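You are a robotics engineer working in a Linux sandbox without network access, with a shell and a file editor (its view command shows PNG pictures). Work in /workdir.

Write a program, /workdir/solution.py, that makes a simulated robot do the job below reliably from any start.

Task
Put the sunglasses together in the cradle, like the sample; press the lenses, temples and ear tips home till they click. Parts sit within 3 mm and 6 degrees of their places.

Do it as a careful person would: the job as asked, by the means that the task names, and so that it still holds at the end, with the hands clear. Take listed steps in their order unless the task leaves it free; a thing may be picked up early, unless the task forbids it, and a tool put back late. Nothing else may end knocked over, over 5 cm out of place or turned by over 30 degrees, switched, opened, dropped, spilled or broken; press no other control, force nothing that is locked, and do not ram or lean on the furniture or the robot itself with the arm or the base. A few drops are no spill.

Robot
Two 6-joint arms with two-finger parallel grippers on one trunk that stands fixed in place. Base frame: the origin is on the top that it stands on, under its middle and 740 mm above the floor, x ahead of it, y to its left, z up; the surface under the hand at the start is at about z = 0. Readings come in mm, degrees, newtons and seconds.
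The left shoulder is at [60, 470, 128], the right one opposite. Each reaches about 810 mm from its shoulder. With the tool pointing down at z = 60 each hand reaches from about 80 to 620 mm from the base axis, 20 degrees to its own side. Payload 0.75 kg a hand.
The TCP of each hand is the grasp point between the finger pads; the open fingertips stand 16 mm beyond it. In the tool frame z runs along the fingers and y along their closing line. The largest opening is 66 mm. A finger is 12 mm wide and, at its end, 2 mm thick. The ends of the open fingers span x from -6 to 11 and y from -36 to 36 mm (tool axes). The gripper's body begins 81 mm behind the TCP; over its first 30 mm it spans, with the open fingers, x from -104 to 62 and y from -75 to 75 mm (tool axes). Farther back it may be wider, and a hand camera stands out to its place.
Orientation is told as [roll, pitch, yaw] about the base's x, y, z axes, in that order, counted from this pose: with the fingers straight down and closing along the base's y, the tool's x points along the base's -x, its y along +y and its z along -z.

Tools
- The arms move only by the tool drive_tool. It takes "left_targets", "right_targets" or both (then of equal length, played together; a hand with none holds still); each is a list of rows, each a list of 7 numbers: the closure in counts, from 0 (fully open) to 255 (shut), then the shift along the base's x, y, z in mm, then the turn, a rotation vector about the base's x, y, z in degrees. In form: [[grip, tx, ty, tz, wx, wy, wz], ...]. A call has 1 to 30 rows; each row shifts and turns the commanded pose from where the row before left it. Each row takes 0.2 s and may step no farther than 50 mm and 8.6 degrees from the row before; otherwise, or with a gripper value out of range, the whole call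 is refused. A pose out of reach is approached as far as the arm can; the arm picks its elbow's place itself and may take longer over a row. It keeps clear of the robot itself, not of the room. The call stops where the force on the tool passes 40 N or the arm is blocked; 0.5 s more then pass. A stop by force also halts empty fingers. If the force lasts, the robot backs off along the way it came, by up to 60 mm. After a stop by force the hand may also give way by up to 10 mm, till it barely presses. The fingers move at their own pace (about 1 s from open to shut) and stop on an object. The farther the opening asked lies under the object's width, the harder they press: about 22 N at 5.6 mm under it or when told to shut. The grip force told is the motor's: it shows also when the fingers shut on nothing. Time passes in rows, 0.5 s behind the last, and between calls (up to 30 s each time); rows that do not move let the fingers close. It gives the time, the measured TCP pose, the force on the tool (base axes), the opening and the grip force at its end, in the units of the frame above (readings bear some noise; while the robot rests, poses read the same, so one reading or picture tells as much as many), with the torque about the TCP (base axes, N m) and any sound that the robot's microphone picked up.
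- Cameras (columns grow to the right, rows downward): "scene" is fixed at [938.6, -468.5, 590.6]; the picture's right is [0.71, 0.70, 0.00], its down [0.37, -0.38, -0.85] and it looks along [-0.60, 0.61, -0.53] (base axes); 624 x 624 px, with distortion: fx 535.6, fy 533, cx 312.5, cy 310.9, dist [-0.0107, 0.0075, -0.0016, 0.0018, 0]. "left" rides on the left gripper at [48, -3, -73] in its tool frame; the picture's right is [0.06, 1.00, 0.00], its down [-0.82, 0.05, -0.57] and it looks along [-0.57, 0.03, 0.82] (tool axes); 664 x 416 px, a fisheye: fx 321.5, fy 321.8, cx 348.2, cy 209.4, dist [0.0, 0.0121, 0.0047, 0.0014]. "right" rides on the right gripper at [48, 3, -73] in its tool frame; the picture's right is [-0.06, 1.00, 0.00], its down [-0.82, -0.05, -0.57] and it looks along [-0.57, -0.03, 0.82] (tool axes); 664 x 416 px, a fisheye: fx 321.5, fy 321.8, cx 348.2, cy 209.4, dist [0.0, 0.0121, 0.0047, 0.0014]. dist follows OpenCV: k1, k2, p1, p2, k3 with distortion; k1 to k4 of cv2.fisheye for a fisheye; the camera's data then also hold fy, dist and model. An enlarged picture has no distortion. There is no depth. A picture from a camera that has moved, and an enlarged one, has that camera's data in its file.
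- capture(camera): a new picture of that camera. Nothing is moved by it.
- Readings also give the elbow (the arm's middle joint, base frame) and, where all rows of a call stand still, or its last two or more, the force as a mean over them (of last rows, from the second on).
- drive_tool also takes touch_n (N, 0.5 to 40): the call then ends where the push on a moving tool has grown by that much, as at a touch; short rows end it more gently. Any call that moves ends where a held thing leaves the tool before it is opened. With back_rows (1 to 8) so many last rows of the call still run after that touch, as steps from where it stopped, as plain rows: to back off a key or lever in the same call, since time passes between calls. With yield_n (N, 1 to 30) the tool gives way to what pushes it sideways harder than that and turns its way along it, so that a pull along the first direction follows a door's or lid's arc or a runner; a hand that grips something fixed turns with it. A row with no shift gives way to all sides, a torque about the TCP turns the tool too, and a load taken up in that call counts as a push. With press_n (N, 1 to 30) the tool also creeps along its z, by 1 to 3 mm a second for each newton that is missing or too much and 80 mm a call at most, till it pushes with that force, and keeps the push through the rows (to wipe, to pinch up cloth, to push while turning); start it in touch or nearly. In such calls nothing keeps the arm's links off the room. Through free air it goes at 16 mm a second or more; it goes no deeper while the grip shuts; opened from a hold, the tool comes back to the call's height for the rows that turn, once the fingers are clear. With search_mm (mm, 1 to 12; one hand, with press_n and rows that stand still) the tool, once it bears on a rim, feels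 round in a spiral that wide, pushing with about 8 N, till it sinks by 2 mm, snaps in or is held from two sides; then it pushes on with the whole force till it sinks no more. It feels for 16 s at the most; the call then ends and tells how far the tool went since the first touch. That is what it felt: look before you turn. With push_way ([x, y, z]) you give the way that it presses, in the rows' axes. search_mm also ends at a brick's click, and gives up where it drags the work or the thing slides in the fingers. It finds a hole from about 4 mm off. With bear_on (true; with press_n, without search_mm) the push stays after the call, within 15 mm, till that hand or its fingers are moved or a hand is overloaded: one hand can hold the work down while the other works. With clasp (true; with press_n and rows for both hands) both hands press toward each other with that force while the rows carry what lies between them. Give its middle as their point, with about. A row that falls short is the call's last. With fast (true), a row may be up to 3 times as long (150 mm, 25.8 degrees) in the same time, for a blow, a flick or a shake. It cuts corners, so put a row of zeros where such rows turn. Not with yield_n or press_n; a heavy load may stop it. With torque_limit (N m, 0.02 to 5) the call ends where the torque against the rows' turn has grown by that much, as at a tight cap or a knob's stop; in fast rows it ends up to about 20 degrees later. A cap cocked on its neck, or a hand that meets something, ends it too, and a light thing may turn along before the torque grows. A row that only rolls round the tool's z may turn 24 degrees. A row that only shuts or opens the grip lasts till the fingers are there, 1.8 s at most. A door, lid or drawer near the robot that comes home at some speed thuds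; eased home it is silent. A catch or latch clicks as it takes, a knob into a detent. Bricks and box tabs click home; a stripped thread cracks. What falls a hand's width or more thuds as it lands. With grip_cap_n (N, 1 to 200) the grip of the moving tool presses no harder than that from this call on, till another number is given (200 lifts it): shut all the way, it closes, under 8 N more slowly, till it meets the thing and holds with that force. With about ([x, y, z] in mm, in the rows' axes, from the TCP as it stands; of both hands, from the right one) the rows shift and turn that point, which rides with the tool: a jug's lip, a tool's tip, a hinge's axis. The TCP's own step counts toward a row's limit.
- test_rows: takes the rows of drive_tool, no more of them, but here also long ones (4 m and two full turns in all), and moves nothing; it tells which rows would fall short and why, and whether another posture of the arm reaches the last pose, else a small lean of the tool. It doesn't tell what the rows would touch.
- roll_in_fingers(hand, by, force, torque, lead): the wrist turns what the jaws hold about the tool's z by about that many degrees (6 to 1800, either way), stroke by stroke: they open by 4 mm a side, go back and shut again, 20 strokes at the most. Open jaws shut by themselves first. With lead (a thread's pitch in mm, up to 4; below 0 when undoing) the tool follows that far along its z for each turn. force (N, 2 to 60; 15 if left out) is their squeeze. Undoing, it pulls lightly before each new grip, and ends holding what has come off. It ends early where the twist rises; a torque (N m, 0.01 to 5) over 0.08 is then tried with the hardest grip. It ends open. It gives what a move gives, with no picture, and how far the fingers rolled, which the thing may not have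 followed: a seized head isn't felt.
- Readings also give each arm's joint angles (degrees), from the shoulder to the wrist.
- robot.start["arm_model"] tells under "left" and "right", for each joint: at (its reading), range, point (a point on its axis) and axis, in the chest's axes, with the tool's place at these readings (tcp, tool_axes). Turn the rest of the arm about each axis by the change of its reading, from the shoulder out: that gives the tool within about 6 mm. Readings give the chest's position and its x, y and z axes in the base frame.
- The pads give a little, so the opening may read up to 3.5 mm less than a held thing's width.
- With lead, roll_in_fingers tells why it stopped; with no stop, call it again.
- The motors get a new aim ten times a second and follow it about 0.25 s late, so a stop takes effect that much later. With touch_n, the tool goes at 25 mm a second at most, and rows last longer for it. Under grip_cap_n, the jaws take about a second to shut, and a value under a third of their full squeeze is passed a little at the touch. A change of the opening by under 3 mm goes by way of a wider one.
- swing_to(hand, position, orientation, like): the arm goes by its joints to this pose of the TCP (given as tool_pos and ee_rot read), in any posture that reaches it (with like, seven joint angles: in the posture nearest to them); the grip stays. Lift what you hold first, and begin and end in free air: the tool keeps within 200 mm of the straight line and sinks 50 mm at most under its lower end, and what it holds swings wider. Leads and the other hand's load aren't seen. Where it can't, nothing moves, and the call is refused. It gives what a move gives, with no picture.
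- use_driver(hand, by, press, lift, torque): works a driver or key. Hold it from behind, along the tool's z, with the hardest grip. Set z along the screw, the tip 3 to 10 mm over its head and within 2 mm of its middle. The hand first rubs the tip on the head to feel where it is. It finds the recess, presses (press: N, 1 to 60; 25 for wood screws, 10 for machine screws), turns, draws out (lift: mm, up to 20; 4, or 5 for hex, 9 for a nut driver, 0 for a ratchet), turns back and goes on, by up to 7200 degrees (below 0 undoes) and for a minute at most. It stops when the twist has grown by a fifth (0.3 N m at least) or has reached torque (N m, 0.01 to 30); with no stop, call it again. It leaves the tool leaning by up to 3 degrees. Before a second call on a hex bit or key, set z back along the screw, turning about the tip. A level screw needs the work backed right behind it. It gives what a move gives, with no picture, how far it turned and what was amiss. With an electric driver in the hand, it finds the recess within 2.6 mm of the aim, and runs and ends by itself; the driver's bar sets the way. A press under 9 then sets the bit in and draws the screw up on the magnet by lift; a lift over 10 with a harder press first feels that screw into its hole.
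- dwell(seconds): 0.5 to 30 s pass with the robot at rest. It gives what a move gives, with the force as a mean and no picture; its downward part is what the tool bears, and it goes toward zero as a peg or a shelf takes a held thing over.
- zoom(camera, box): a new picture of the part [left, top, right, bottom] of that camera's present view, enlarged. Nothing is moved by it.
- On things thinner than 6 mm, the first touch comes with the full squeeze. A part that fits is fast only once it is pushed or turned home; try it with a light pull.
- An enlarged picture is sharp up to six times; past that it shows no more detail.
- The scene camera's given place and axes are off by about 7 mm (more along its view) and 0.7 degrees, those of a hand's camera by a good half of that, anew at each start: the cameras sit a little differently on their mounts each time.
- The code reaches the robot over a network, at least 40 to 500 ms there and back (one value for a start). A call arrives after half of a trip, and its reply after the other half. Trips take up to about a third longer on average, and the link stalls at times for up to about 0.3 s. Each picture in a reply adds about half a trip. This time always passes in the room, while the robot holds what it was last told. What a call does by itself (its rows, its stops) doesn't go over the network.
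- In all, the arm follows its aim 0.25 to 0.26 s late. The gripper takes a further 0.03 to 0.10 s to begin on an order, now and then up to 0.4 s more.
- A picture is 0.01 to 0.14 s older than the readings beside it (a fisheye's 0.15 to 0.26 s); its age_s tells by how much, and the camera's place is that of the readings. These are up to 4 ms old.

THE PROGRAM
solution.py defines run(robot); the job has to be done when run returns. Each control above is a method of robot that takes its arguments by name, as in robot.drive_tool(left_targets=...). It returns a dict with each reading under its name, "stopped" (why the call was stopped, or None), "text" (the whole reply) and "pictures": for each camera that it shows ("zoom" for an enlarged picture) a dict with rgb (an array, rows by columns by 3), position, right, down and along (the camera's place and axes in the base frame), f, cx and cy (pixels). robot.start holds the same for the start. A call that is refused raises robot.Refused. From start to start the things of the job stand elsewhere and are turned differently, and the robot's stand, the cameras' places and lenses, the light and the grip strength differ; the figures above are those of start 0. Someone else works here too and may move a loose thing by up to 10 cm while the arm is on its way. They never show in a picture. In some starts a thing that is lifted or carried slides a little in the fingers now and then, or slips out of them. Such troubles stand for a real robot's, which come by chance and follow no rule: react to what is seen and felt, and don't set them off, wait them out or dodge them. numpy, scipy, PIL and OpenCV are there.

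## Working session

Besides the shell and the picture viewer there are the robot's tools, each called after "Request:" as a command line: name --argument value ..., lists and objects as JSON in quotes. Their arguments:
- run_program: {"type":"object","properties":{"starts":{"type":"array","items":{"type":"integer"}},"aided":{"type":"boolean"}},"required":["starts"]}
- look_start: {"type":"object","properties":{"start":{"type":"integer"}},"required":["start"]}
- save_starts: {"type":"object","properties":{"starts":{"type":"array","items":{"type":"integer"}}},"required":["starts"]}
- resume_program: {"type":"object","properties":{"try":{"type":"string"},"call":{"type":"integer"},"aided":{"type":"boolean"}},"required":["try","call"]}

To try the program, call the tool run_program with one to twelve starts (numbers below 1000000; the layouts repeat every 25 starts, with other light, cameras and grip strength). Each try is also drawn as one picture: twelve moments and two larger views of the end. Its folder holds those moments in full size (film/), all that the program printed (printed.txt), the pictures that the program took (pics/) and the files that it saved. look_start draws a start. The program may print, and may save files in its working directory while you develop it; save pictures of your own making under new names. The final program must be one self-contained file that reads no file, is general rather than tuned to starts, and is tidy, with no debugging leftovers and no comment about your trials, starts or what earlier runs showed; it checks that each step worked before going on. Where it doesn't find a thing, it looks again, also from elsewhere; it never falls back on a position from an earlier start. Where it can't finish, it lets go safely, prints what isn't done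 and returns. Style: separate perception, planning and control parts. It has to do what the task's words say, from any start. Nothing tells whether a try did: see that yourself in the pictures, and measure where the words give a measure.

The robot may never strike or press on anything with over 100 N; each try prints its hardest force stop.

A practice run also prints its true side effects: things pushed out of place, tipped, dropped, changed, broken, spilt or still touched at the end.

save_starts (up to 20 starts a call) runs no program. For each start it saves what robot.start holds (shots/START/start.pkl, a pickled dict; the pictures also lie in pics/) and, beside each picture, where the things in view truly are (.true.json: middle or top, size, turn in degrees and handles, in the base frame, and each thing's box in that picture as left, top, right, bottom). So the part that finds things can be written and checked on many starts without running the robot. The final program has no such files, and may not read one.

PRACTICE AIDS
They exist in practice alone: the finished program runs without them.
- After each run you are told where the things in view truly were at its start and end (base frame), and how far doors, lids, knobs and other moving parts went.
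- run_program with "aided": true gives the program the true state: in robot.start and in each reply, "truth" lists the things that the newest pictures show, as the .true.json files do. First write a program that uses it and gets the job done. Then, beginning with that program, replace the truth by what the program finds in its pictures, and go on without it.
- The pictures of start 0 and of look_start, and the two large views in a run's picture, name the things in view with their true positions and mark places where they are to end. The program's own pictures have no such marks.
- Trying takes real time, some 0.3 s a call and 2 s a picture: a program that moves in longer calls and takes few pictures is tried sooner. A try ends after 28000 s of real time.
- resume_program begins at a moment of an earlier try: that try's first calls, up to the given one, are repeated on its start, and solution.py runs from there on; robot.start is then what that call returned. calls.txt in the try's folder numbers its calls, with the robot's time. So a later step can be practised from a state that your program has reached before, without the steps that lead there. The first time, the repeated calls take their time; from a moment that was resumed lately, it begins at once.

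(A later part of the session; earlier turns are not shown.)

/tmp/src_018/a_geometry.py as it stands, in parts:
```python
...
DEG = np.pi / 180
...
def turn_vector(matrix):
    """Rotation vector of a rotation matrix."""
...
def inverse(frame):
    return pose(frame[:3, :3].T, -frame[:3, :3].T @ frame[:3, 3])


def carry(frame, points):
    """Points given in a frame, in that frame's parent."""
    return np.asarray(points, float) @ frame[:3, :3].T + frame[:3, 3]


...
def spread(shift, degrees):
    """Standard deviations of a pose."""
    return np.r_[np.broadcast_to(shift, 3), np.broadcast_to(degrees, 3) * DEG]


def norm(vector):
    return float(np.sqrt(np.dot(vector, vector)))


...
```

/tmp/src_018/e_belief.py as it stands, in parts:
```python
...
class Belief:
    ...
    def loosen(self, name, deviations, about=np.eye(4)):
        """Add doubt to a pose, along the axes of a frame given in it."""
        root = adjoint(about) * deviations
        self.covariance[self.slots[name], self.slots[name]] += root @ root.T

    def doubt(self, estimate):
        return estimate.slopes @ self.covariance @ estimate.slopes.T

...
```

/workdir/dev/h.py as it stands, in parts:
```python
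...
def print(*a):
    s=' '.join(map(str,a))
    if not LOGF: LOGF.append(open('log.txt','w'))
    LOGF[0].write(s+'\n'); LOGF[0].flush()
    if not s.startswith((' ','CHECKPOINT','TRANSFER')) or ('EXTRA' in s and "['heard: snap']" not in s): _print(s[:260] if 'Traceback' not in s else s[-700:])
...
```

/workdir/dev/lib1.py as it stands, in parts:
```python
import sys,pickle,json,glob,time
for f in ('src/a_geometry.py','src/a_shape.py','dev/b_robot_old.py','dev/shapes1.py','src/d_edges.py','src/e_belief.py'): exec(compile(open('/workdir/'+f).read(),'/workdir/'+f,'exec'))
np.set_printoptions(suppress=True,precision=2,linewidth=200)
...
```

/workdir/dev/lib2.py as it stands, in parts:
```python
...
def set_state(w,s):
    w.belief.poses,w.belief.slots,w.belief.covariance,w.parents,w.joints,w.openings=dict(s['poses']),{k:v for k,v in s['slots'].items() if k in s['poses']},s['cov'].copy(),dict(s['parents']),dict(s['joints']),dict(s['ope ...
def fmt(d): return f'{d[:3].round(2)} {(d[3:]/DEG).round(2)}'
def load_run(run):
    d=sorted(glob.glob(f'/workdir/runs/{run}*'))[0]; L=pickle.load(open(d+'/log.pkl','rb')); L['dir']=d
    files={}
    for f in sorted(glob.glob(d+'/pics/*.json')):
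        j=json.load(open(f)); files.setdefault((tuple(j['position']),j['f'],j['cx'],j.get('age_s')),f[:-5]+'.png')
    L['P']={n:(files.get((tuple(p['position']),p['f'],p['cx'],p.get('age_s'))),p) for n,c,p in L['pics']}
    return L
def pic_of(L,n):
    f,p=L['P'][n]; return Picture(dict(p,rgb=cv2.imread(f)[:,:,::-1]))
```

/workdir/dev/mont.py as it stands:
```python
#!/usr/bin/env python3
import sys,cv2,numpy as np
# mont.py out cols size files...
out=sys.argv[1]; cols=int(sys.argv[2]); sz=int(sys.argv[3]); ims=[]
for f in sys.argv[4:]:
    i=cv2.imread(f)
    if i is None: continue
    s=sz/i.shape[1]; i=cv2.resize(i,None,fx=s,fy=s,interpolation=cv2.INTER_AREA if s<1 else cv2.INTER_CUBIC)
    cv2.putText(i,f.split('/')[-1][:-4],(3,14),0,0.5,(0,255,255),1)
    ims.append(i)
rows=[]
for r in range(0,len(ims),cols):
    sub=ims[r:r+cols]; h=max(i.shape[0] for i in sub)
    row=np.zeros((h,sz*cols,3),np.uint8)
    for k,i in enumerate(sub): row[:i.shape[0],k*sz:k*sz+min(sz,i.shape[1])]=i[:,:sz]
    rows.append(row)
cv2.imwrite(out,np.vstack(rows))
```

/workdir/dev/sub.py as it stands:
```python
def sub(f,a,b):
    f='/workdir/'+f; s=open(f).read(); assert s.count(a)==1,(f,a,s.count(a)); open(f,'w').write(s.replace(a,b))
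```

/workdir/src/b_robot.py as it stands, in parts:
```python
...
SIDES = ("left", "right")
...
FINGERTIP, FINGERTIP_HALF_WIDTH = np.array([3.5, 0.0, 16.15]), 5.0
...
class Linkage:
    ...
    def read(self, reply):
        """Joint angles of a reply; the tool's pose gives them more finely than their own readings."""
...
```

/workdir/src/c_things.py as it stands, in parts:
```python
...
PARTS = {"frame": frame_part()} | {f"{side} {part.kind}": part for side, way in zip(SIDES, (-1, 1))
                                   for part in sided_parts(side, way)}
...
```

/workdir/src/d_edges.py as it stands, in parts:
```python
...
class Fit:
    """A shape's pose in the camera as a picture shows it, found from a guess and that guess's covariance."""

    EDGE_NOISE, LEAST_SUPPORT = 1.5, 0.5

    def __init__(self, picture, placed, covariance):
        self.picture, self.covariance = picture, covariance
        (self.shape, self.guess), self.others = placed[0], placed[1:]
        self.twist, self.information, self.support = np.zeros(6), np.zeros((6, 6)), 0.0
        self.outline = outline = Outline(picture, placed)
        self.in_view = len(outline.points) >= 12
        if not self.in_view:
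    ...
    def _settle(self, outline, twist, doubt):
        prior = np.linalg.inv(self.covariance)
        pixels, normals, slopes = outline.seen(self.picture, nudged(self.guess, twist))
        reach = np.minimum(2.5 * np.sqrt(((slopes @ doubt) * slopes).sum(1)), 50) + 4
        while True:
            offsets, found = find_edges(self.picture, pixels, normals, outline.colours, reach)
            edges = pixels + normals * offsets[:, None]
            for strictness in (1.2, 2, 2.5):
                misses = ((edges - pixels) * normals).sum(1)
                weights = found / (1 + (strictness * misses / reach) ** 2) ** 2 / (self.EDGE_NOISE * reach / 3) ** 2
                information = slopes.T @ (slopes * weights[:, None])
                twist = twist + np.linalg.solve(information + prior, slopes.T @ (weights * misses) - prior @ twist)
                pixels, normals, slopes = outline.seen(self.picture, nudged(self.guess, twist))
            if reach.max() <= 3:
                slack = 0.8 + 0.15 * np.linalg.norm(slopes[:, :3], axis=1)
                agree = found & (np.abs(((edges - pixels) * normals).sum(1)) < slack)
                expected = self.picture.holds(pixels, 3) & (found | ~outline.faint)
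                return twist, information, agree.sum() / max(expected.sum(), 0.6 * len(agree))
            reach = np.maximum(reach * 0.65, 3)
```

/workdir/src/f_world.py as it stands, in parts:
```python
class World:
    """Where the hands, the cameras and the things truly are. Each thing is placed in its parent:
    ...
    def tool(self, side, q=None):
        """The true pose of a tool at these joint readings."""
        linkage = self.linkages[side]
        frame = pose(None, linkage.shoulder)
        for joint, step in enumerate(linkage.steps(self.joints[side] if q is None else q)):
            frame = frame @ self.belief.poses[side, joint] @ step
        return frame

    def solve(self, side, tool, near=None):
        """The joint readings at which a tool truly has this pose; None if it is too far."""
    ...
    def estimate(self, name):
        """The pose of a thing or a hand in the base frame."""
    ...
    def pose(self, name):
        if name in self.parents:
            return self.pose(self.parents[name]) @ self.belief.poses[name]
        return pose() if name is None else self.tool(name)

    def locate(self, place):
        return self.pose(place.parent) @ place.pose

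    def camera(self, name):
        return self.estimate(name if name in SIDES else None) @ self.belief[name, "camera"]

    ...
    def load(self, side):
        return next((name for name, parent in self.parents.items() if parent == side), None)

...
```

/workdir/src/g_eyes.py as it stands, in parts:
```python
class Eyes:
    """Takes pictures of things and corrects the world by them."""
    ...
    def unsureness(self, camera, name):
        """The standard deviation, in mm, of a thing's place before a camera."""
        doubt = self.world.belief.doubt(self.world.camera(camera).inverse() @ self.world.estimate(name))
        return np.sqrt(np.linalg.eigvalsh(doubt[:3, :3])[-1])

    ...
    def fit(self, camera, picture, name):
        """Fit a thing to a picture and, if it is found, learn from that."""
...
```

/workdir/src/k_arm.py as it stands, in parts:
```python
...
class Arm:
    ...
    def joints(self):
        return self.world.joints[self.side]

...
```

View /tmp/m.jpg

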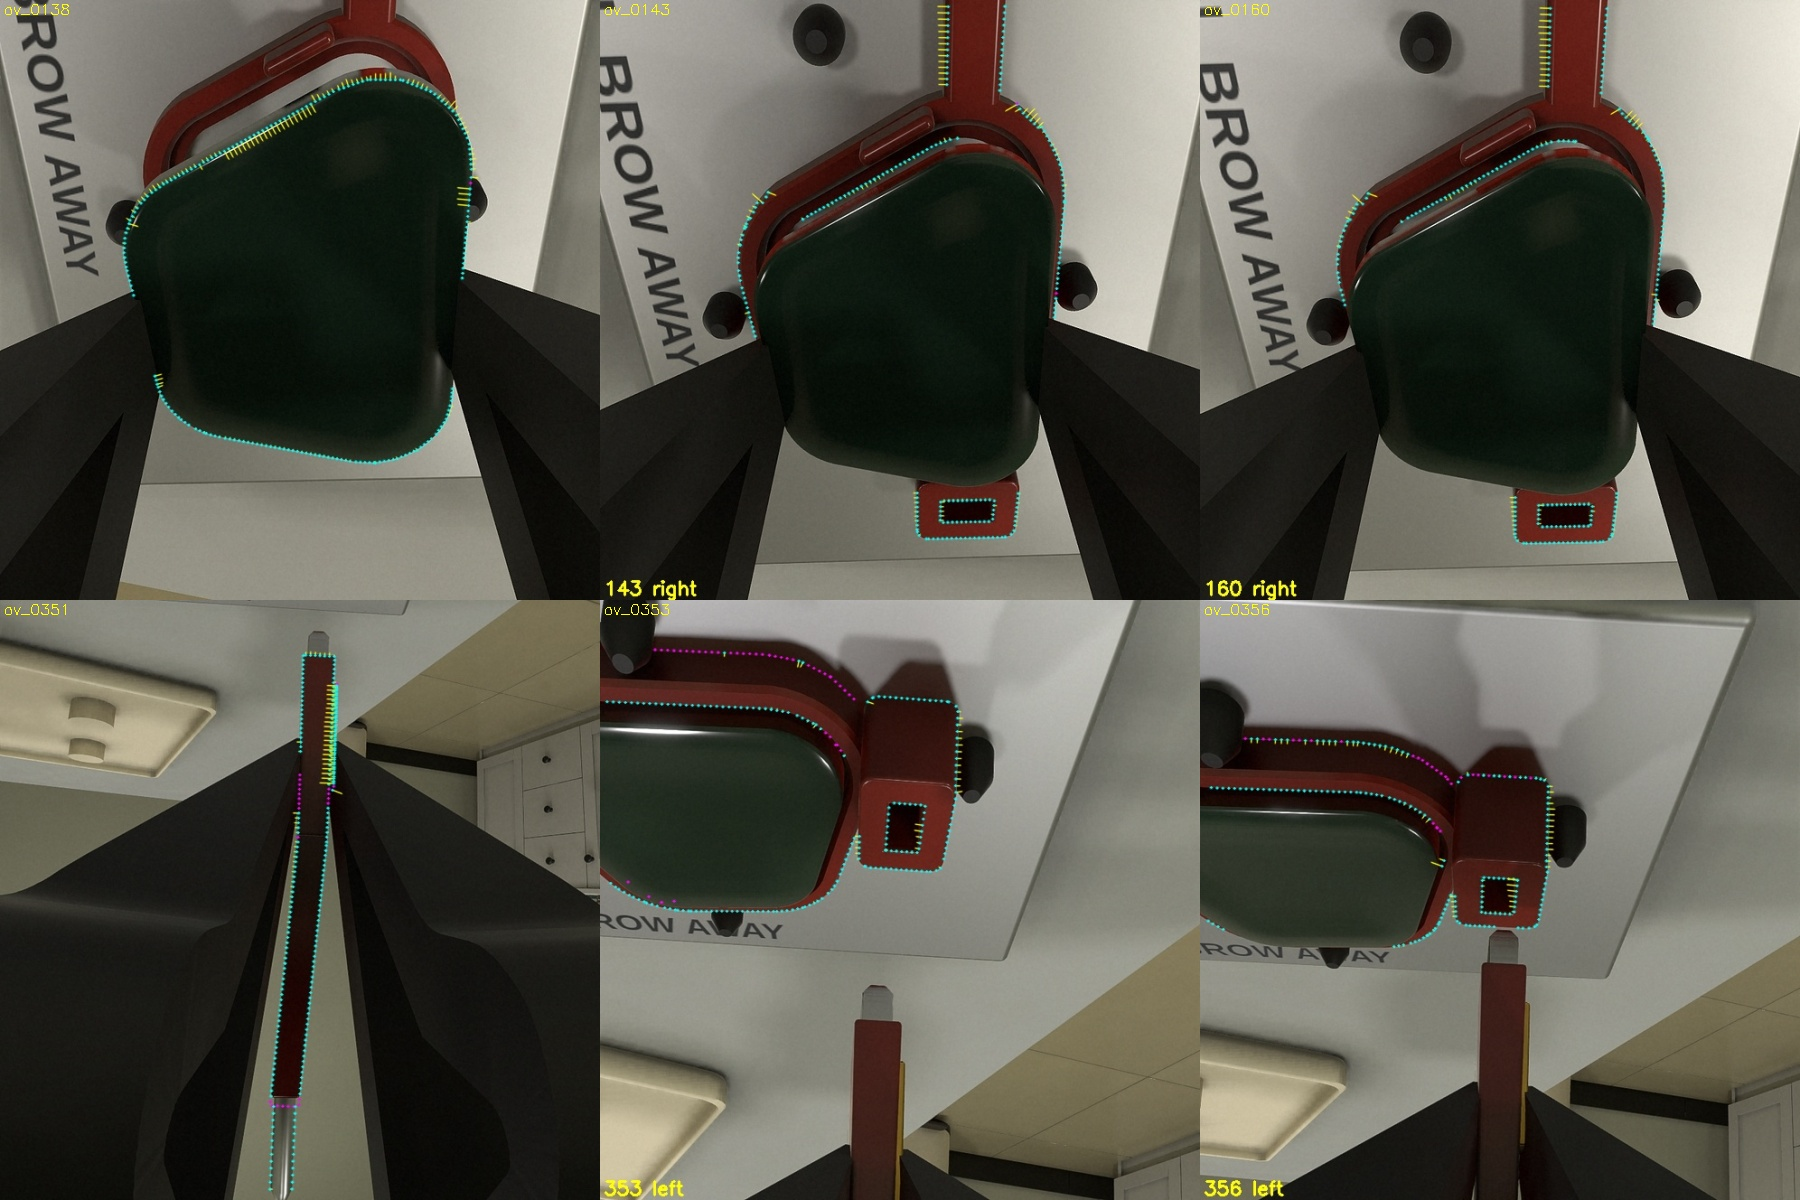

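```bash
cd /workdir; cat > dev/t3.py <<'E'
exec(open('/workdir/dev/lib2.py').read())
run=sys.argv[1]; L=load_run(run); w=World(L['start'])
for s in L['studies']:
    if int(sys.argv[2])<=s['n']<=int(sys.argv[3]):
        set_state(w,s['state']); side=s['camera']; n=w.load(side) if side in SIDES else None
        if n:
            G=inverse(w.belief.poses[n]); c=carry(G,[FINGERTIP+X*5,FINGERTIP-X*5])
            sd=np.sqrt(np.diag(w.belief.doubt(w.camera(side).inverse()@w.estimate(n))))
            print(s['n'],s['names'],n,'corners',c.round(2).ravel(),'z',G[:3,2].round(3),'sd',fmt(sd))
E
python3 dev/t3.py 022_start113 95 160; python3 dev/t3.py 022_start113 280 400
```

```text
99 ['left lens'] left lens corners [-6.01 -0.65  2.24  3.97 -1.3   2.11] z [-0.01  0.02 -1.  ] sd [0.73 1.51 0.5 ] [2.01 2.01 4.  ]
102 ['left lens'] left lens corners [-5.78  0.46  2.18  4.19 -0.23  2.03] z [-0.01  0.02 -1.  ] sd [1.03 0.35 1.04] [1.08 3.01 1.02]
104 ['frame'] left lens corners [-5.78  0.46  2.18  4.19 -0.23  2.03] z [-0.01  0.02 -1.  ] sd [0.21 0.16 0.3 ] [0.35 0.34 0.2 ]
107 ['frame'] left lens corners [-5.78  0.47  2.17  4.2  -0.22  2.02] z [-0.01  0.02 -1.  ] sd [0.21 0.16 0.3 ] [0.35 0.34 0.2 ]
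135 ['right lens'] right lens corners [-3.66  0.25  0.07  6.3   0.8   0.72] z [ 0.07  0.02 -1.  ] sd [0.73 1.51 0.48] [2.02 2.01 3.99]
138 ['right lens'] right lens corners [-4.59 -0.22 -0.29  5.37  0.44  0.35] z [ 0.06  0.02 -1.  ] sd [1.02 0.35 1.04] [1.06 3.01 1.02]
140 ['frame'] right lens corners [-1.09 -0.03 -0.03  8.88  0.51  0.57] z [ 0.06  0.01 -1.  ] sd [0.24 0.15 0.34] [0.3  0.34 0.21]
143 ['frame'] right lens corners [-1.07 -0.04 -0.03  8.9   0.5   0.57] z [ 0.06  0.01 -1.  ] sd [0.24 0.15 0.34] [0.3  0.34 0.21]
155 ['right lens'] right lens corners [-1.05 -0.05 -0.04  8.91  0.49  0.57] z [ 0.06  0.01 -1.  ] sd [1.03 0.35 1.08] [1.06 3.01 1.02]
157 ['frame'] right lens corners [-1.05 -0.05 -0.04  8.91  0.49  0.57] z [ 0.06  0.01 -1.  ] sd [0.24 0.15 0.34] [0.3  0.34 0.21]
160 ['frame'] right lens corners [-1.05 -0.05 -0.04  8.92  0.49  0.57] z [ 0.06  0.01 -1.  ] sd [0.24 0.15 0.34] [0.3  0.34 0.21]
283 ['right lens'] right lens corners [-1.1  -0.03 -0.03  8.86  0.52  0.57] z [ 0.06  0.01 -1.  ] sd [1.03 0.34 1.07] [1.06 3.01 1.02]
305 ['right lens'] right lens corners [ 5.84  0.16  2.22 -4.11 -0.48  1.51] z [ 0.07  0.   -1.  ] sd [0.73 1.51 0.49] [2.03 2.01 3.99]
309 ['right lens'] right lens corners [ 5.81  0.54  2.35 -4.14 -0.06  1.53] z [ 0.08  0.   -1.  ] sd [1.02 0.35 1.05] [1.08 3.02 1.02]
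314 ['right lens'] right lens corners [13.62  0.93  2.47  3.65  0.36  1.89] z [ 0.06  0.01 -1.  ] sd [1.03 0.38 1.17] [1.09 3.03 1.03]
316 ['frame'] right lens corners [13.62  0.93  2.47  3.65  0.36  1.89] z [ 0.06  0.01 -1.  ] sd [0.24 0.16 0.41] [0.41 0.46 0.23]
319 ['frame'] right lens corners [13.64  0.92  2.48  3.67  0.35  1.88] z [ 0.06  0.01 -1.  ] sd [0.24 0.16 0.41] [0.41 0.46 0.23]
348 ['right temple'] right temple corners [-0.08  2.18 18.38 -0.06 -4.87 25.46] z [ 0.   -0.71 -0.71] sd [1.27 0.56 0.33] [0.75 2.   2.08]
351 ['right temple'] right temple corners [ 0.49  2.09 18.43  0.43 -4.96 25.52] z [-0.01 -0.71 -0.7 ] sd [0.53 1.6  1.02] [3.06 1.01 1.4 ]
353 ['frame'] right temple corners [ 0.62  0.2  21.34  0.38 -6.72 28.55] z [-0.01 -0.72 -0.69] sd [0.18 0.92 0.32] [1.13 0.12 0.82]
356 ['frame'] right temple corners [ 0.61  0.21 21.33  0.36 -6.72 28.54] z [-0.01 -0.72 -0.69] sd [0.18 0.92 0.32] [1.13 0.12 0.82]
370 ['right temple'] right temple corners [ 0.6   0.21 21.34  0.36 -6.71 28.55] z [-0.01 -0.72 -0.69] sd [0.56 1.88 1.06] [3.2  1.01 1.29]
372 ['frame'] right temple corners [ 0.6   0.21 21.34  0.36 -6.71 28.55] z [-0.01 -0.72 -0.69] sd [0.18 0.91 0.32] [1.13 0.12 0.82]
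375 ['frame'] right temple corners [ 0.6   0.21 21.34  0.36 -6.71 28.55] z [-0.01 -0.72 -0.69] sd [0.18 0.91 0.32] [1.13 0.12 0.82]
391 ['right temple'] right temple corners [ 0.6   0.21 21.34  0.36 -6.71 28.55] z [-0.01 -0.72 -0.69] sd [0.56 1.88 1.06] [3.2  1.01 1.29]
396 ['right temple'] right temple corners [ 0.55 -0.54 22.95  0.19 -7.35 30.27] z [-0.02 -0.73 -0.68] sd [0.59 1.96 1.07] [3.21 1.01 1.28]
398 ['frame'] right temple corners [ 0.54 -0.69 22.98  0.08 -7.5  30.29] z [-0.02 -0.73 -0.68] sd [0.18 0.98 0.34] [1.18 0.12 0.79]
```

```bash
cd /workdir; grep -v "settle\|CHECKP\|lower" runs/022_start113/log.txt | awk '/\[503\]/{f=1} f' | grep -v "sees.* \(0.[789]\|1.0\)" | head -50 | cut -c1-110; grep -B2 "snap" runs/022_start113/log.txt | cut -c1-60 | sed -n 9,12p;  R=runs/022_start121;  python3 dev/mont.py /tmp/m.jpg 3 520 $R/ov_0221.jpg $R/ov_0257.jpg $R/pics/000_scene.png
```

```text
  [503] l load right temple True 0.78 0.78 1 [ 0. -0.  0.] [0. 0. 0.] 5.5
  [527] l load right temple True 0.76 0.76 1 [0. 0. 0.] [0. 0. 0.] 5.5
  [537] EXTRA ['heard: snap'] None
   press 2 [-1.02  2.41  1.94]
   press 4 [-0.75  2.47  1.92]
   press 7 [-0.57  2.65  1.47]
   press 10 [-0.55  3.04  1.44]
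   press 14 [-0.47  3.96  1.43]
TRANSFER left temple left 5.5 30 2.36 frame move
   width 5.5
  [562] l load left temple True 0.65 0.84 42 [ 0.41  0.64 11.19] [ -3.8 -35.8   1.3] 5.5
left temple: it has slid in the fingers
TRANSFER left temple left 6.5 -7 6.2 temple tray move
  [567] l load left temple True 0.60 0.73 42 [2.9  0.06 8.53] [-0.4  1.8 -1.1] 5.5
left temple: it has slid in the fingers
TRANSFER left temple left 6.5 -5 6.17 temple tray move
  [572] l load left temple True 0.70 0.75 39 [0.05 0.13 1.21] [-0.2 -0.9 -0.4] 5.5
  [583] l sees left temple 0.09! n127 [ 0.04  0.27 -0.04] [-1.8  0.3  0.1] tr 3.42
left temple: the left temple is not seen where it was
  [591] l sees left temple 0.24! n181 [-6.57 -0.28 -0.17] [  3.2  -6.7 -12.6] tr 18.38
  [596] l confirm temple tray True score 0.80 0.12 1.00 1.00 [420. 288.  -0.] 92 0
  [599] l sees left temple 0.25! n179 [-7.47  0.01 -0.1 ] [  3.1  -6.5 -12.6] tr 18.68
  [604] l confirm left temple True score 0.98 0.92 0.51 0.58 0.94 0.48 0.92 [401. 201.  11.] 45 94
TRANSFER left temple left 12.8 85 14.08 None move
   width 0.0
left temple: the fingers missed it
TRANSFER left temple left 12.8 -75 15.01 None move
   width 11.3
  [638] l load left temple True 0.99 0.99 1 [-0. -0. -0.] [0. 0. 0.] 11.3
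TRANSFER left temple left 12.8 50 9.8 temple tray move
   width 11.3
  [663] l load left temple True 0.90 0.90 1 [ 1.53 -0.03  0.91] [0.1 0.1 0. ] 11.3
  [682] l load left temple True 0.91 0.91 1 [ 0. -0. -0.] [0. 0. 0.] 11.3
  [707] l load left temple True 0.91 0.91 1 [ 0. -0. -0.] [0. 0. 0.] 11.3
  [728] l load left temple True 0.91 0.91 1 [ 0. -0. -0.] [0. 0. 0.] 11.3
  [751] l load left temple True 0.91 0.91 1 [ 0. -0. -0.] [0. 0. 0.] 11.3
TRANSFER left temple left 5.5 30 2.33 frame move
   width 5.5
  [783] l load left temple True 0.66 0.93 10 [ 0.23 -0.4   1.02] [ 1.8 -3.2  3.5] 5.5
  [794] EXTRA ['heard: snap'] None
   press 2 [-0.65  1.33  1.61]
   press 4 [-0.55  1.22  0.77]
TRANSFER right ear tip left 10 45 3.08 right temple move
   width 9.0
  [816] l load right ear tip True 1.00 1.00 1 [ 0. -0.  0.] [0. 0. 0.] 9.0
  [825] EXTRA ['heard: pop'] None
  [826] EXTRA ['heard: snap'] None
   press 2 [0.22 0.64 4.51]
  [827] EXTRA ['heard: snap'] None
   press 4 [-0.37  1.19  0.18]
     settle [ 0.01  0.54 -0.73]
   lower (0, 2.6) [-1.42  0.79  3.02]
  [537] EXTRA ['heard: snap'] None
--
```

View /tmp/m.jpg

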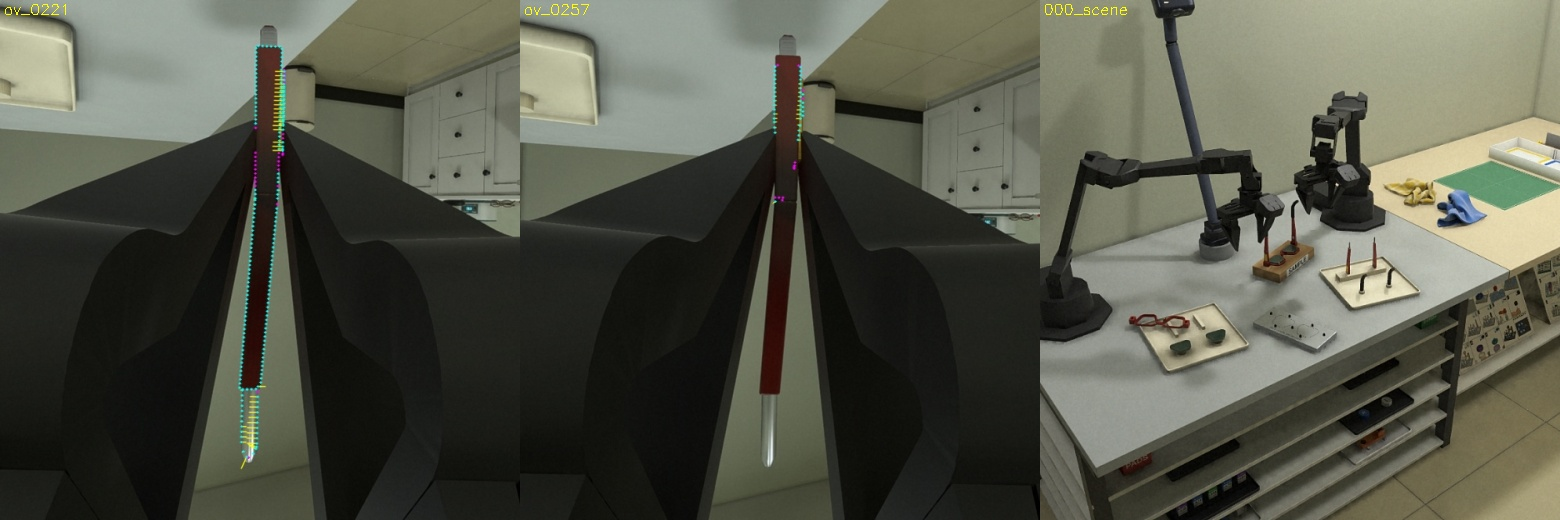

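```bash
cd /workdir; cat dev/sub.py; python3 - <<'E'
import sys; sys.path.insert(0,'dev')
from sub import sub
f='src/d_edges.py'
sub(f,'''                information = slopes.T @ (slopes * weights[:, None])
                twist = twist + np.linalg.solve(information + prior, slopes.T @ (weights * misses) - prior @ twist)
''','''                # Blur and rounded edges make the whole outline seem a little fatter or thinner, which tells nothing.
                scales = np.linalg.norm(slopes[:, :3], axis=1)
                swelling = weights * scales @ slopes / (weights @ scales ** 2 + self.SWELLING ** -2)
                gains = (slopes - np.outer(scales, swelling)).T * weights
                information = gains @ slopes
                twist = twist + np.linalg.solve(information + prior, gains @ misses - prior @ twist)
''')
sub(f,'''                slack = 0.8 + 0.15 * np.linalg.norm(slopes[:, :3], axis=1)
                agree = found & (np.abs(((edges - pixels) * normals).sum(1)) < slack)
''','''                agree = found & (np.abs(((edges - pixels) * normals).sum(1)) < 0.8 + 0.15 * scales)
''')
sub(f,'EDGE_NOISE, LEAST_SUPPORT = 1.5, 0.5','EDGE_NOISE, SWELLING, LEAST_SUPPORT = 1.5, 0.15, 0.5')
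E
cat > dev/t4.py <<'E'
exec(open('/workdir/dev/lib2.py').read())
kind=sys.argv[1]
for run in sys.argv[2:]:
  for d in sorted(glob.glob(f'/workdir/runs/{run}*')):
    L=load_run(os.path.basename(d)+'/..'+'/'+os.path.basename(d)) if 0 else load_run(os.path.basename(d)); w=World(L['start']); txt=open(d+'/log.txt').read()
    class R: start=L['start']
    eyes=Eyes(R,w); replies={n:r for n,k,a,r in L['log']}; ST={s['n']:s for s in L['studies'] if not s.get('search')}
    for part in txt.split('TRANSFER ')[1:]:
        m=re.match(rf'(\w+ {kind}) (\w+) (\S+) (\S+) \S+ (frame|\w+ temple) move',part); sn=re.findall(r'\[(\d+)\] EXTRA .*snap',part); ld=re.findall(r'\[(\d+)\] . load',part)
        if not (m and sn and ld): continue
        name,side=m[1],m[2]; sn=int(sn[-1]); ld=max(int(x) for x in ld if int(x)<sn)
        last=max(n for n in ST if n<sn); set_state(w,ST[last]['state']); w.joints[side]=w.linkages[side].read(replies[sn])
        truth=inverse(w.tool(side))@w.locate(PARTS[name].seat); out=[(inverse(truth)@w.belief.poses[name])[:3,3].round(1)]
        pic=pic_of(L,ld)
        for sw in (1e-3,0.15):
            Fit.SWELLING=sw; set_state(w,ST[ld]['state']); w.belief.loosen(name,spread((3,1,3),(3,7,4)),inverse(w.belief.poses[name])@pose(None,FINGERTIP))
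            f=eyes.fit(side,pic,name); E=inverse(truth)@w.belief.poses[name]
            out+=['|',E[:3,3].round(1),(turn_vector(E)[:2]/DEG).round(1),f'sd {eyes.unsureness(side,name):.1f} {f.support:.2f}']
        print(d[-7:],ld,name[0],m[3],m[4],*out)
E
python3 dev/t4.py temple 022 021
```

```text
def sub(f,a,b):
    f='/workdir/'+f; s=open(f).read(); assert s.count(a)==1,(f,a,s.count(a)); open(f,'w').write(s.replace(a,b))
tart108 280 r 10.8 -45 [0.3 1.  0.7] | [4.4 0.3 3.9] [-1.1 -2.3] sd 0.6 0.84 | [1.2 1.4 3.3] [-0.4 -0.1] sd 1.8 0.97
tart108 313 l 5.5 15 [-0.7 -0.6 -0.5] | [-0.6 -1.4 -0.5] [-0.3  0.4] sd 0.4 0.84 | [-0.7 -1.2 -0.9] [-1.7  0.5] sd 0.4 0.85
tart110 314 r 5.5 5 [0.4 0.4 0.5] | [0.3 0.3 0.5] [-0.4 -0.2] sd 0.4 0.61 | [ 0.3  0.6 -0.7] [-2.2 -0.4] sd 1.0 0.56
tart110 345 l 5.5 0 [-0.  -0.1  0.3] | [-0.  -2.5  0.4] [-2.1 -0.6] sd 1.0 0.84 | [-0.  -0.2 -0.6] [-1.7 -0.6] sd 1.0 0.80
tart111 231 r 5.5 15 [-0.4  0.1  0.1] | [-0.4 -0.1 -0.1] [-0.2  0.4] sd 0.4 0.75 | [-0.4  0.  -0.2] [-1.2  0.3] sd 0.4 0.75
tart113 527 r 6.5 47 [-0.3  2.6  2. ] | [-0.4  2.7  1.9] [1.  0.2] sd 1.2 0.75 | [-0.7  1.4  1.2] [1.8 0.4] sd 1.2 0.83
tart113 783 l 5.5 30 [0.1 1.4 1.3] | [0.5 2.6 2. ] [2.9 0.2] sd 0.8 0.67 | [0.7 1.4 0.8] [3.4 0.1] sd 2.0 0.64
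tart116 214 r 5.5 25 [ 0.4 -0.4  0.8] | [ 0.5 -0.3  0.8] [0.5 1.5] sd 0.5 0.73 | [ 0.4 -0.1  0.7] [2.2 1.5] sd 0.5 0.73
tart116 245 l 5.5 5 [-0.5  1.2  1. ] | [-0.3  1.3  1.4] [0.  0.1] sd 0.4 0.83 | [-0.3  1.   0.2] [1.8 0.2] sd 1.0 0.76
tart117 218 r 5.5 35 [0.9 0.9 1.2] | [0.8 0.8 1.2] [ 0.  -0.1] sd 0.8 0.83 | [0.8 1.9 1.5] [ 2.3 -0.2] sd 1.1 0.81
tart117 248 l 5.5 0 [0.2 0.  0.3] | [0.  0.2 0.6] [-0.   1.1] sd 0.4 0.82 | [ 0.  -0.1 -0.3] [1.  1.1] sd 0.9 0.82
tart118 209 r 5.3 0 [-0.9 -0.1 -0.4] | [-0.7 -1.1 -0.3] [-0.4  0.4] sd 1.4 0.62 | [-1.   0.8 -1.1] [1.6 0.6] sd 1.7 0.64
tart118 244 l 5.5 0 [0.3 0.2 0.6] | [0.4 0.1 0.9] [0.7 0.3] sd 0.4 0.82 | [ 0.4  0.4 -0.3] [-0.5  0.4] sd 1.0 0.78
tart121 289 l 5.5 25 [ 0.7 -0.8  0.2] | [ 0.8 -1.   0.1] [-0.1  0. ] sd 0.4 0.80 | [ 0.8 -0.7  0.1] [1.5 0.1] sd 0.5 0.81
tart123 240 r 11.9 -5 [ 0.7 -1.  -0.2] | [ 0.8 -1.  -0.2] [-0.7 -0.3] sd 0.4 0.83 | [ 0.7 -1.  -0.4] [-0.6 -0.5] sd 0.4 0.78
tart123 276 l 5.5 -5 [ 0.4 -0.6  0.4] | [ 0.5 -1.2 -0.7] [-0.9 -0.6] sd 0.9 0.78 | [ 0.6 -1.4 -1.3] [-2.1 -0.6] sd 1.2 0.79
_start5 190 r 5.5 20 [ 0.1 -1.6  0.5] | [-0.  -1.7  0.6] [0.3 0.3] sd 0.4 0.83 | [ 0.  -1.7  0.5] [-0.7  0.2] sd 0.4 0.82
_start5 221 l 5.5 40 [-1.6  0.3  0.7] | [-1.3  0.1  0.7] [-1.5 -0.8] sd 0.5 0.69 | [-1.3  0.   0.6] [-2.5 -0.8] sd 0.6 0.71
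```

```bash
cd /workdir; grep -v "settle\|CHECKP" runs/022_start109/log.txt | awk '/TRANSFER (left|right) temple/{f=1} f' | head -34 | cut -c1-120; echo =====117; grep -v "settle\|CHECKP" runs/022_start117/log.txt | awk '/TRANSFER (left|right) ear/{f=1} f' | head -80 | cut -c1-120
```

```text
TRANSFER right temple right 11.9 -10 4.15 frame move
  [187] r sees right temple 0.51 n131 [-0.37  0.78  1.08] [-0.1 -0.2 -0.2] tr 1.35
  [191] r sees right temple 0.56 n242 [-0.04  1.41 -0.41] [ 0.8 -0.   0.4] tr 1.31
   width 11.5
  [197] r sees right temple 0.48! n171 [-1.04  1.91 -0.01] [ 0.4  0.3 -2.4] tr 1.84
  [199] r load right temple True 0.73 0.86 2 [-3.6  -2.29  3.52] [-0.2  2.7  5.9] 11.5
right temple: it has slid in the fingers
TRANSFER right temple right 12.5 -8 7.68 temple tray move
  [204] r load right temple True 0.77 0.77 1 [ 0.49 -0.08  0.22] [ 0.3 -2.2 -1.8] 11.5
  [206] r sees temple tray 0.41! n39 [-1.25 -0.17 -0.2 ] [-0.  -0.2  0.3] tr 1.46
  [209] r sees temple tray 0.45! n20 [-1.23 -0.15 -0.19] [-0.  -0.2  0.2] tr 1.43
   lower (0, 0) [ 0.09 -0.29  3.39]
  [215] r sees right temple 0.46! n262 [-1.43  1.1  -0.42] [ -1.3  -7.3 -11.5] tr 12.50
  [215] r sees right temple 0.69 n209 [-7.6   2.34 -2.25] [ -0.6  -1.9 -11.7] tr 10.77
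TRANSFER right temple right 5.5 25 3.97 frame move
  [219] r sees right temple 0.07! n191 [-1.48 -0.09  0.24] [-0.1  0.3 -0.1] tr 1.43
  [219] r sees right temple 0.11! n193 [ -2.98 -10.53   2.1 ] [1.1 2.7 0.4] tr 10.11
right temple: the right temple is not seen where it was
  [226] r sees right temple 0.27! n87 [-1.1   0.23 -0.5 ] [-0.   0.2 -0. ] tr 1.01
  [226] r sees right temple 0.51 n117 [-3.56  0.14  1.02] [-0.8 -4.2  1.5] tr 10.91
  [231] r confirm temple tray False score 0.95 0.28 0.87 0.14 1.00 [  72. -276.    0.] -102 0
  [236] r confirm temple tray True score 0.96 0.74 0.89 0.28 0.98 [  76. -280.   -0.] -103 0
  [239] r sees right temple 0.37! n98 [-5.89 -6.07 -0.44] [-0.7  0.1 -1. ] tr 7.49
  [239] r sees right temple 0.32! n89 [-7.38 -5.07  0.1 ] [ 0.8  1.1 -0.8] tr 8.33
  [244] r confirm right temple True score 0.96 0.94 0.60 0.56 0.59 0.00 0.00 0.21 0.14 0.00 0.00 [ 149. -247.    9.] -11
TRANSFER left temple right 5.5 0 1.65 frame move
  [248] r sees left temple 0.02! n144 [0.58 0.11 0.  ] [ 0.  -0.1 -0. ] tr 0.57
  [248] r sees left temple 0.11! n135 [3.46 3.44 0.17] [-1.5  1.  -3.6] tr 7.32
left temple: the left temple is not seen where it was
  [255] r sees left temple 0.58 n129 [-0.18 -3.01  0.59] [-0.6  0.1  1. ] tr 2.87
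TRANSFER left temple right 5.5 0 1.65 frame move
  [259] r sees left temple 0.05! n142 [0.67 0.1  0.03] [ 0.  -0.1 -0.1] tr 0.65
  [259] r sees left temple 0.11! n123 [ 0.09 -2.53 -0.06] [ 1.4  0.7 -0.5] tr 4.70
left temple: the left temple is not seen where it was
=====117
TRANSFER right ear tip right 10 36 2.85 right temple move
  [267] r sees right ear tip 0.89 n169 [-0.17 -0.35 -0.12] [-0.1 -0.1  0.5] tr 0.41
  [271] r sees right ear tip 0.92 n215 [ 0.26 -0.17 -0.21] [ 0.1  0.1 -0. ] tr 0.20
   width 9.2
  [277] r sees right ear tip 1.00 n108 [ 0.07 -0.57  0.06] [-0.2 -0.9 -0.6] tr 0.71
  [281] r load right ear tip True 0.53 0.55 39 [-0.02 -0.07 -1.06] [ 0.4 -0.3 -0.3] 8.8
  [283] r sees right temple 0.98 n106 [ 0.1  -0.45 -0.35] [0.4 0.  0.4] tr 0.83
  [286] r sees right temple 0.99 n148 [ 0.19 -0.13 -0.02] [0.2 0.1 0.1] tr 0.39
   lower (0, 0) [-0.37  0.73 14.19]
   press 2 [-0.83  1.54  5.86]
   press 4 [-1.61  0.43  0.59]
   press 7 [-0.55 -0.53  0.24]
   press 10 [-0.35 -0.61  0.22]
   press 14 [-0.82 -1.23 -0.03]
  [297] r sees right ear tip 0.53 n188 [-1.31 -0.93  0.27] [ 0.4 -0.1 -0.2] tr 1.89
TRANSFER right ear tip left 10 0 1.73 right temple press_again
  [302] l sees right ear tip 0.29! n148 [-0.11  0.54  0.18] [-0.  -0.1  0.2] tr 0.50
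  [302] l sees right temple 0.52 n21 [ 0.29 -0.11  0.02] [-0.  -0.  -0.1] tr 0.28
  [302] l sees right ear tip 0.30! n151 [-0.29  0.62  0.26] [-0.  -0.1  0.2] tr 0.64
  [302] l sees right ear tip 0.32! n145 [-0.29  0.64  0.27] [-0.9  0.2  4.7] tr 1.47
right ear tip: the right ear tip is not seen where it was
TRANSFER right ear tip left 10 0 1.73 right temple press_again
  [310] l sees right ear tip 0.30! n150 [-0.53  0.46  0.25] [-0.1  0.   0.2] tr 0.71
  [310] l sees right temple 0.48! n21 [-0.14  0.01 -0.  ] [-0.  -0.  -0.1] tr 0.15
  [310] l sees right ear tip 0.88 n146 [-0.51  0.61  0.93] [-0.7  0.2 25.2] tr 6.92
  [314] l sees right ear tip 1.00 n208 [ 0.38 -0.44 -0.94] [ 0.3 -0.4  0.6] tr 0.50
   press 2 [ 1.08 -0.21 -0.44]
   press 4 [ 1.08 -0.21 -0.44]
   press 7 [ 0.96 -0.58 -0.43]
   press 10 [ 0.96 -0.39 -0.43]
   press 14 [ 0.89 -0.44 -0.51]
  [326] l sees right ear tip 0.38! n164 [-0.4  -0.86  0.63] [-0.2  0.1  0.1] tr 1.03
  [326] l sees right temple 0.00! n9 [0. 0. 0.] [0. 0. 0.] 
  [326] l sees right ear tip 1.00 n163 [-0.35 -1.05 -0.22] [-0.   0.1 22.3] tr 6.27
  [330] l sees right ear tip 0.80 n201 [0.18 0.16 0.67] [-0.1  0.3 -0.1] tr 0.18
TRANSFER left ear tip right 10 0 1.78 left temple move
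  [334] r sees left ear tip 0.04! n148 [-0.18  0.17 -0.03] [0. 0. 0.] tr 0.25
  [334] r sees left ear tip 1.00 n149 [-2.97  0.06 -0.16] [-0.4 -0.1 -0.1] tr 3.05
  [338] r sees left ear tip 1.00 n204 [ 0.07  0.21 -0.26] [ 0.  -0.  -0.1] tr 0.32
   width 8.8
  [344] r sees left ear tip 1.00 n111 [-0.16 -0.16  0.05] [ 0.4 -1.  -1.6] tr 1.60
  [347] r load left ear tip True 1.00 1.00 1 [ 0. -0. -0.] [0. 0. 0.] 8.8
  [349] r sees left temple 0.19! n45 [ 1.67 12.35  0.04] [-0.1  0.  -5.1] tr 11.81
  [349] r sees frame 0.69 n205 [-0.82  9.46  0.5 ] [ 0.   0.1 -8.9] tr 20.21
  [349] r sees left temple 0.74 n47 [-0.05 -0.1  -0.02] [0. 0. 0.] tr 0.16
  [352] r sees left temple 0.85 n73 [0.2  0.03 0.11] [ 0. -0. -0.] tr 0.18
   lower (0, 0) [ 0.01 -0.41 13.83]
   press 2 [0.25 0.24 4.16]
   press 4 [ 0.24 -0.34  0.97]
  [358] EXTRA ['heard: snap'] None
   press 7 [ 0.74  0.19 -0.44]
   press 10 [ 0.73  0.2  -0.53]
   press 14 [ 0.73  0.01 -0.53]
  [364] r sees left ear tip 1.00 n163 [ 0.11 -0.38 -0.25] [-0.2  0.2  0.1] tr 0.35
TRANSFER left ear tip right 10 0 1.73 left temple press_again
  [367] r sees left ear tip 0.97 n139 [-0.77  0.78 -1.12] [ 0.5  0.3 -0. ] tr 0.91
  [371] r sees left ear tip 1.00 n227 [0.13 0.33 0.57] [ 0.2 -0.2  0.1] tr 0.51
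   press 2 [-0.08  1.47 -0.3 ]
   press 4 [ 0.04  1.53 -0.41]
   press 7 [ 0.08  1.49 -0.45]
   press 10 [ 0.1   1.44 -0.52]
   press 14 [ 0.13  1.6  -0.69]
  [383] r sees left ear tip 0.99 n158 [ 0.65  1.   -1.21] [ 0.5 -0.   0.4] tr 0.87
TRANSFER right ear tip left 10 0 1.77 right temple press_again
  [388] l sees right ear tip 1.00 n140 [ 1.05 -0.17 -0.36] [-0.  -0.3  0.4] tr 1.05
  [392] l sees right ear tip 1.00 n207 [ 0.09 -0.25  0.08] [-0.1 -0.2  0.2] tr 0.27
   press 2 [-0.28 -0.14 -0.76]
   press 4 [-0.27 -0.27 -0.74]
   press 7 [-0.51 -0.4  -0.74]
   press 10 [-0.49 -0.25 -0.84]
   press 14 [-0.55 -0.4  -0.8 ]
  [405] l sees right ear tip 0.39! n169 [-0.19 -0.04  0.58] [-0.   0.1  0.1] tr 0.29
  [405] l sees right temple 0.64 n16 [-0.15 -0.04  0.  ] [ 0. -0.  0.] tr 0.21
  [405] l sees right ear tip 0.40! n169 [-0.06  0.06  0.87] [0.2 0.3 0.3] tr 0.65
TRANSFER left ear tip right 10 0 1.74 left temple press_again
  [409] r sees left ear tip 0.92 n146 [ 0.26 -0.6   0.36] [-0.3 -0.   0.2] tr 0.70
  [413] r sees left ear tip 1.00 n214 [-0.13 -0.26  0.7 ] [-0.4 -0.1  0.2] tr 0.52
   press 2 [-0.54 -0.59 -1.42]
   press 4 [-0.34 -0.52 -1.43]
   press 7 [-0.29 -0.39 -1.49]
```

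```bash
cd /workdir; R=runs/022_start109;  python3 dev/mont.py /tmp/m.jpg 4 460 $R/ov_0187.jpg $R/ov_0191.jpg $R/ov_0197.jpg $R/ov_0199.jpg $R/ov_0204.jpg $R/ov_0209.jpg $R/ov_0215.jpg $R/ov_0219.jpg $R/ov_0226.jpg $R/ov_0236.jpg $R/ov_0248.jpg $R/ov_0255.jpg
```

```text
(no output)
```

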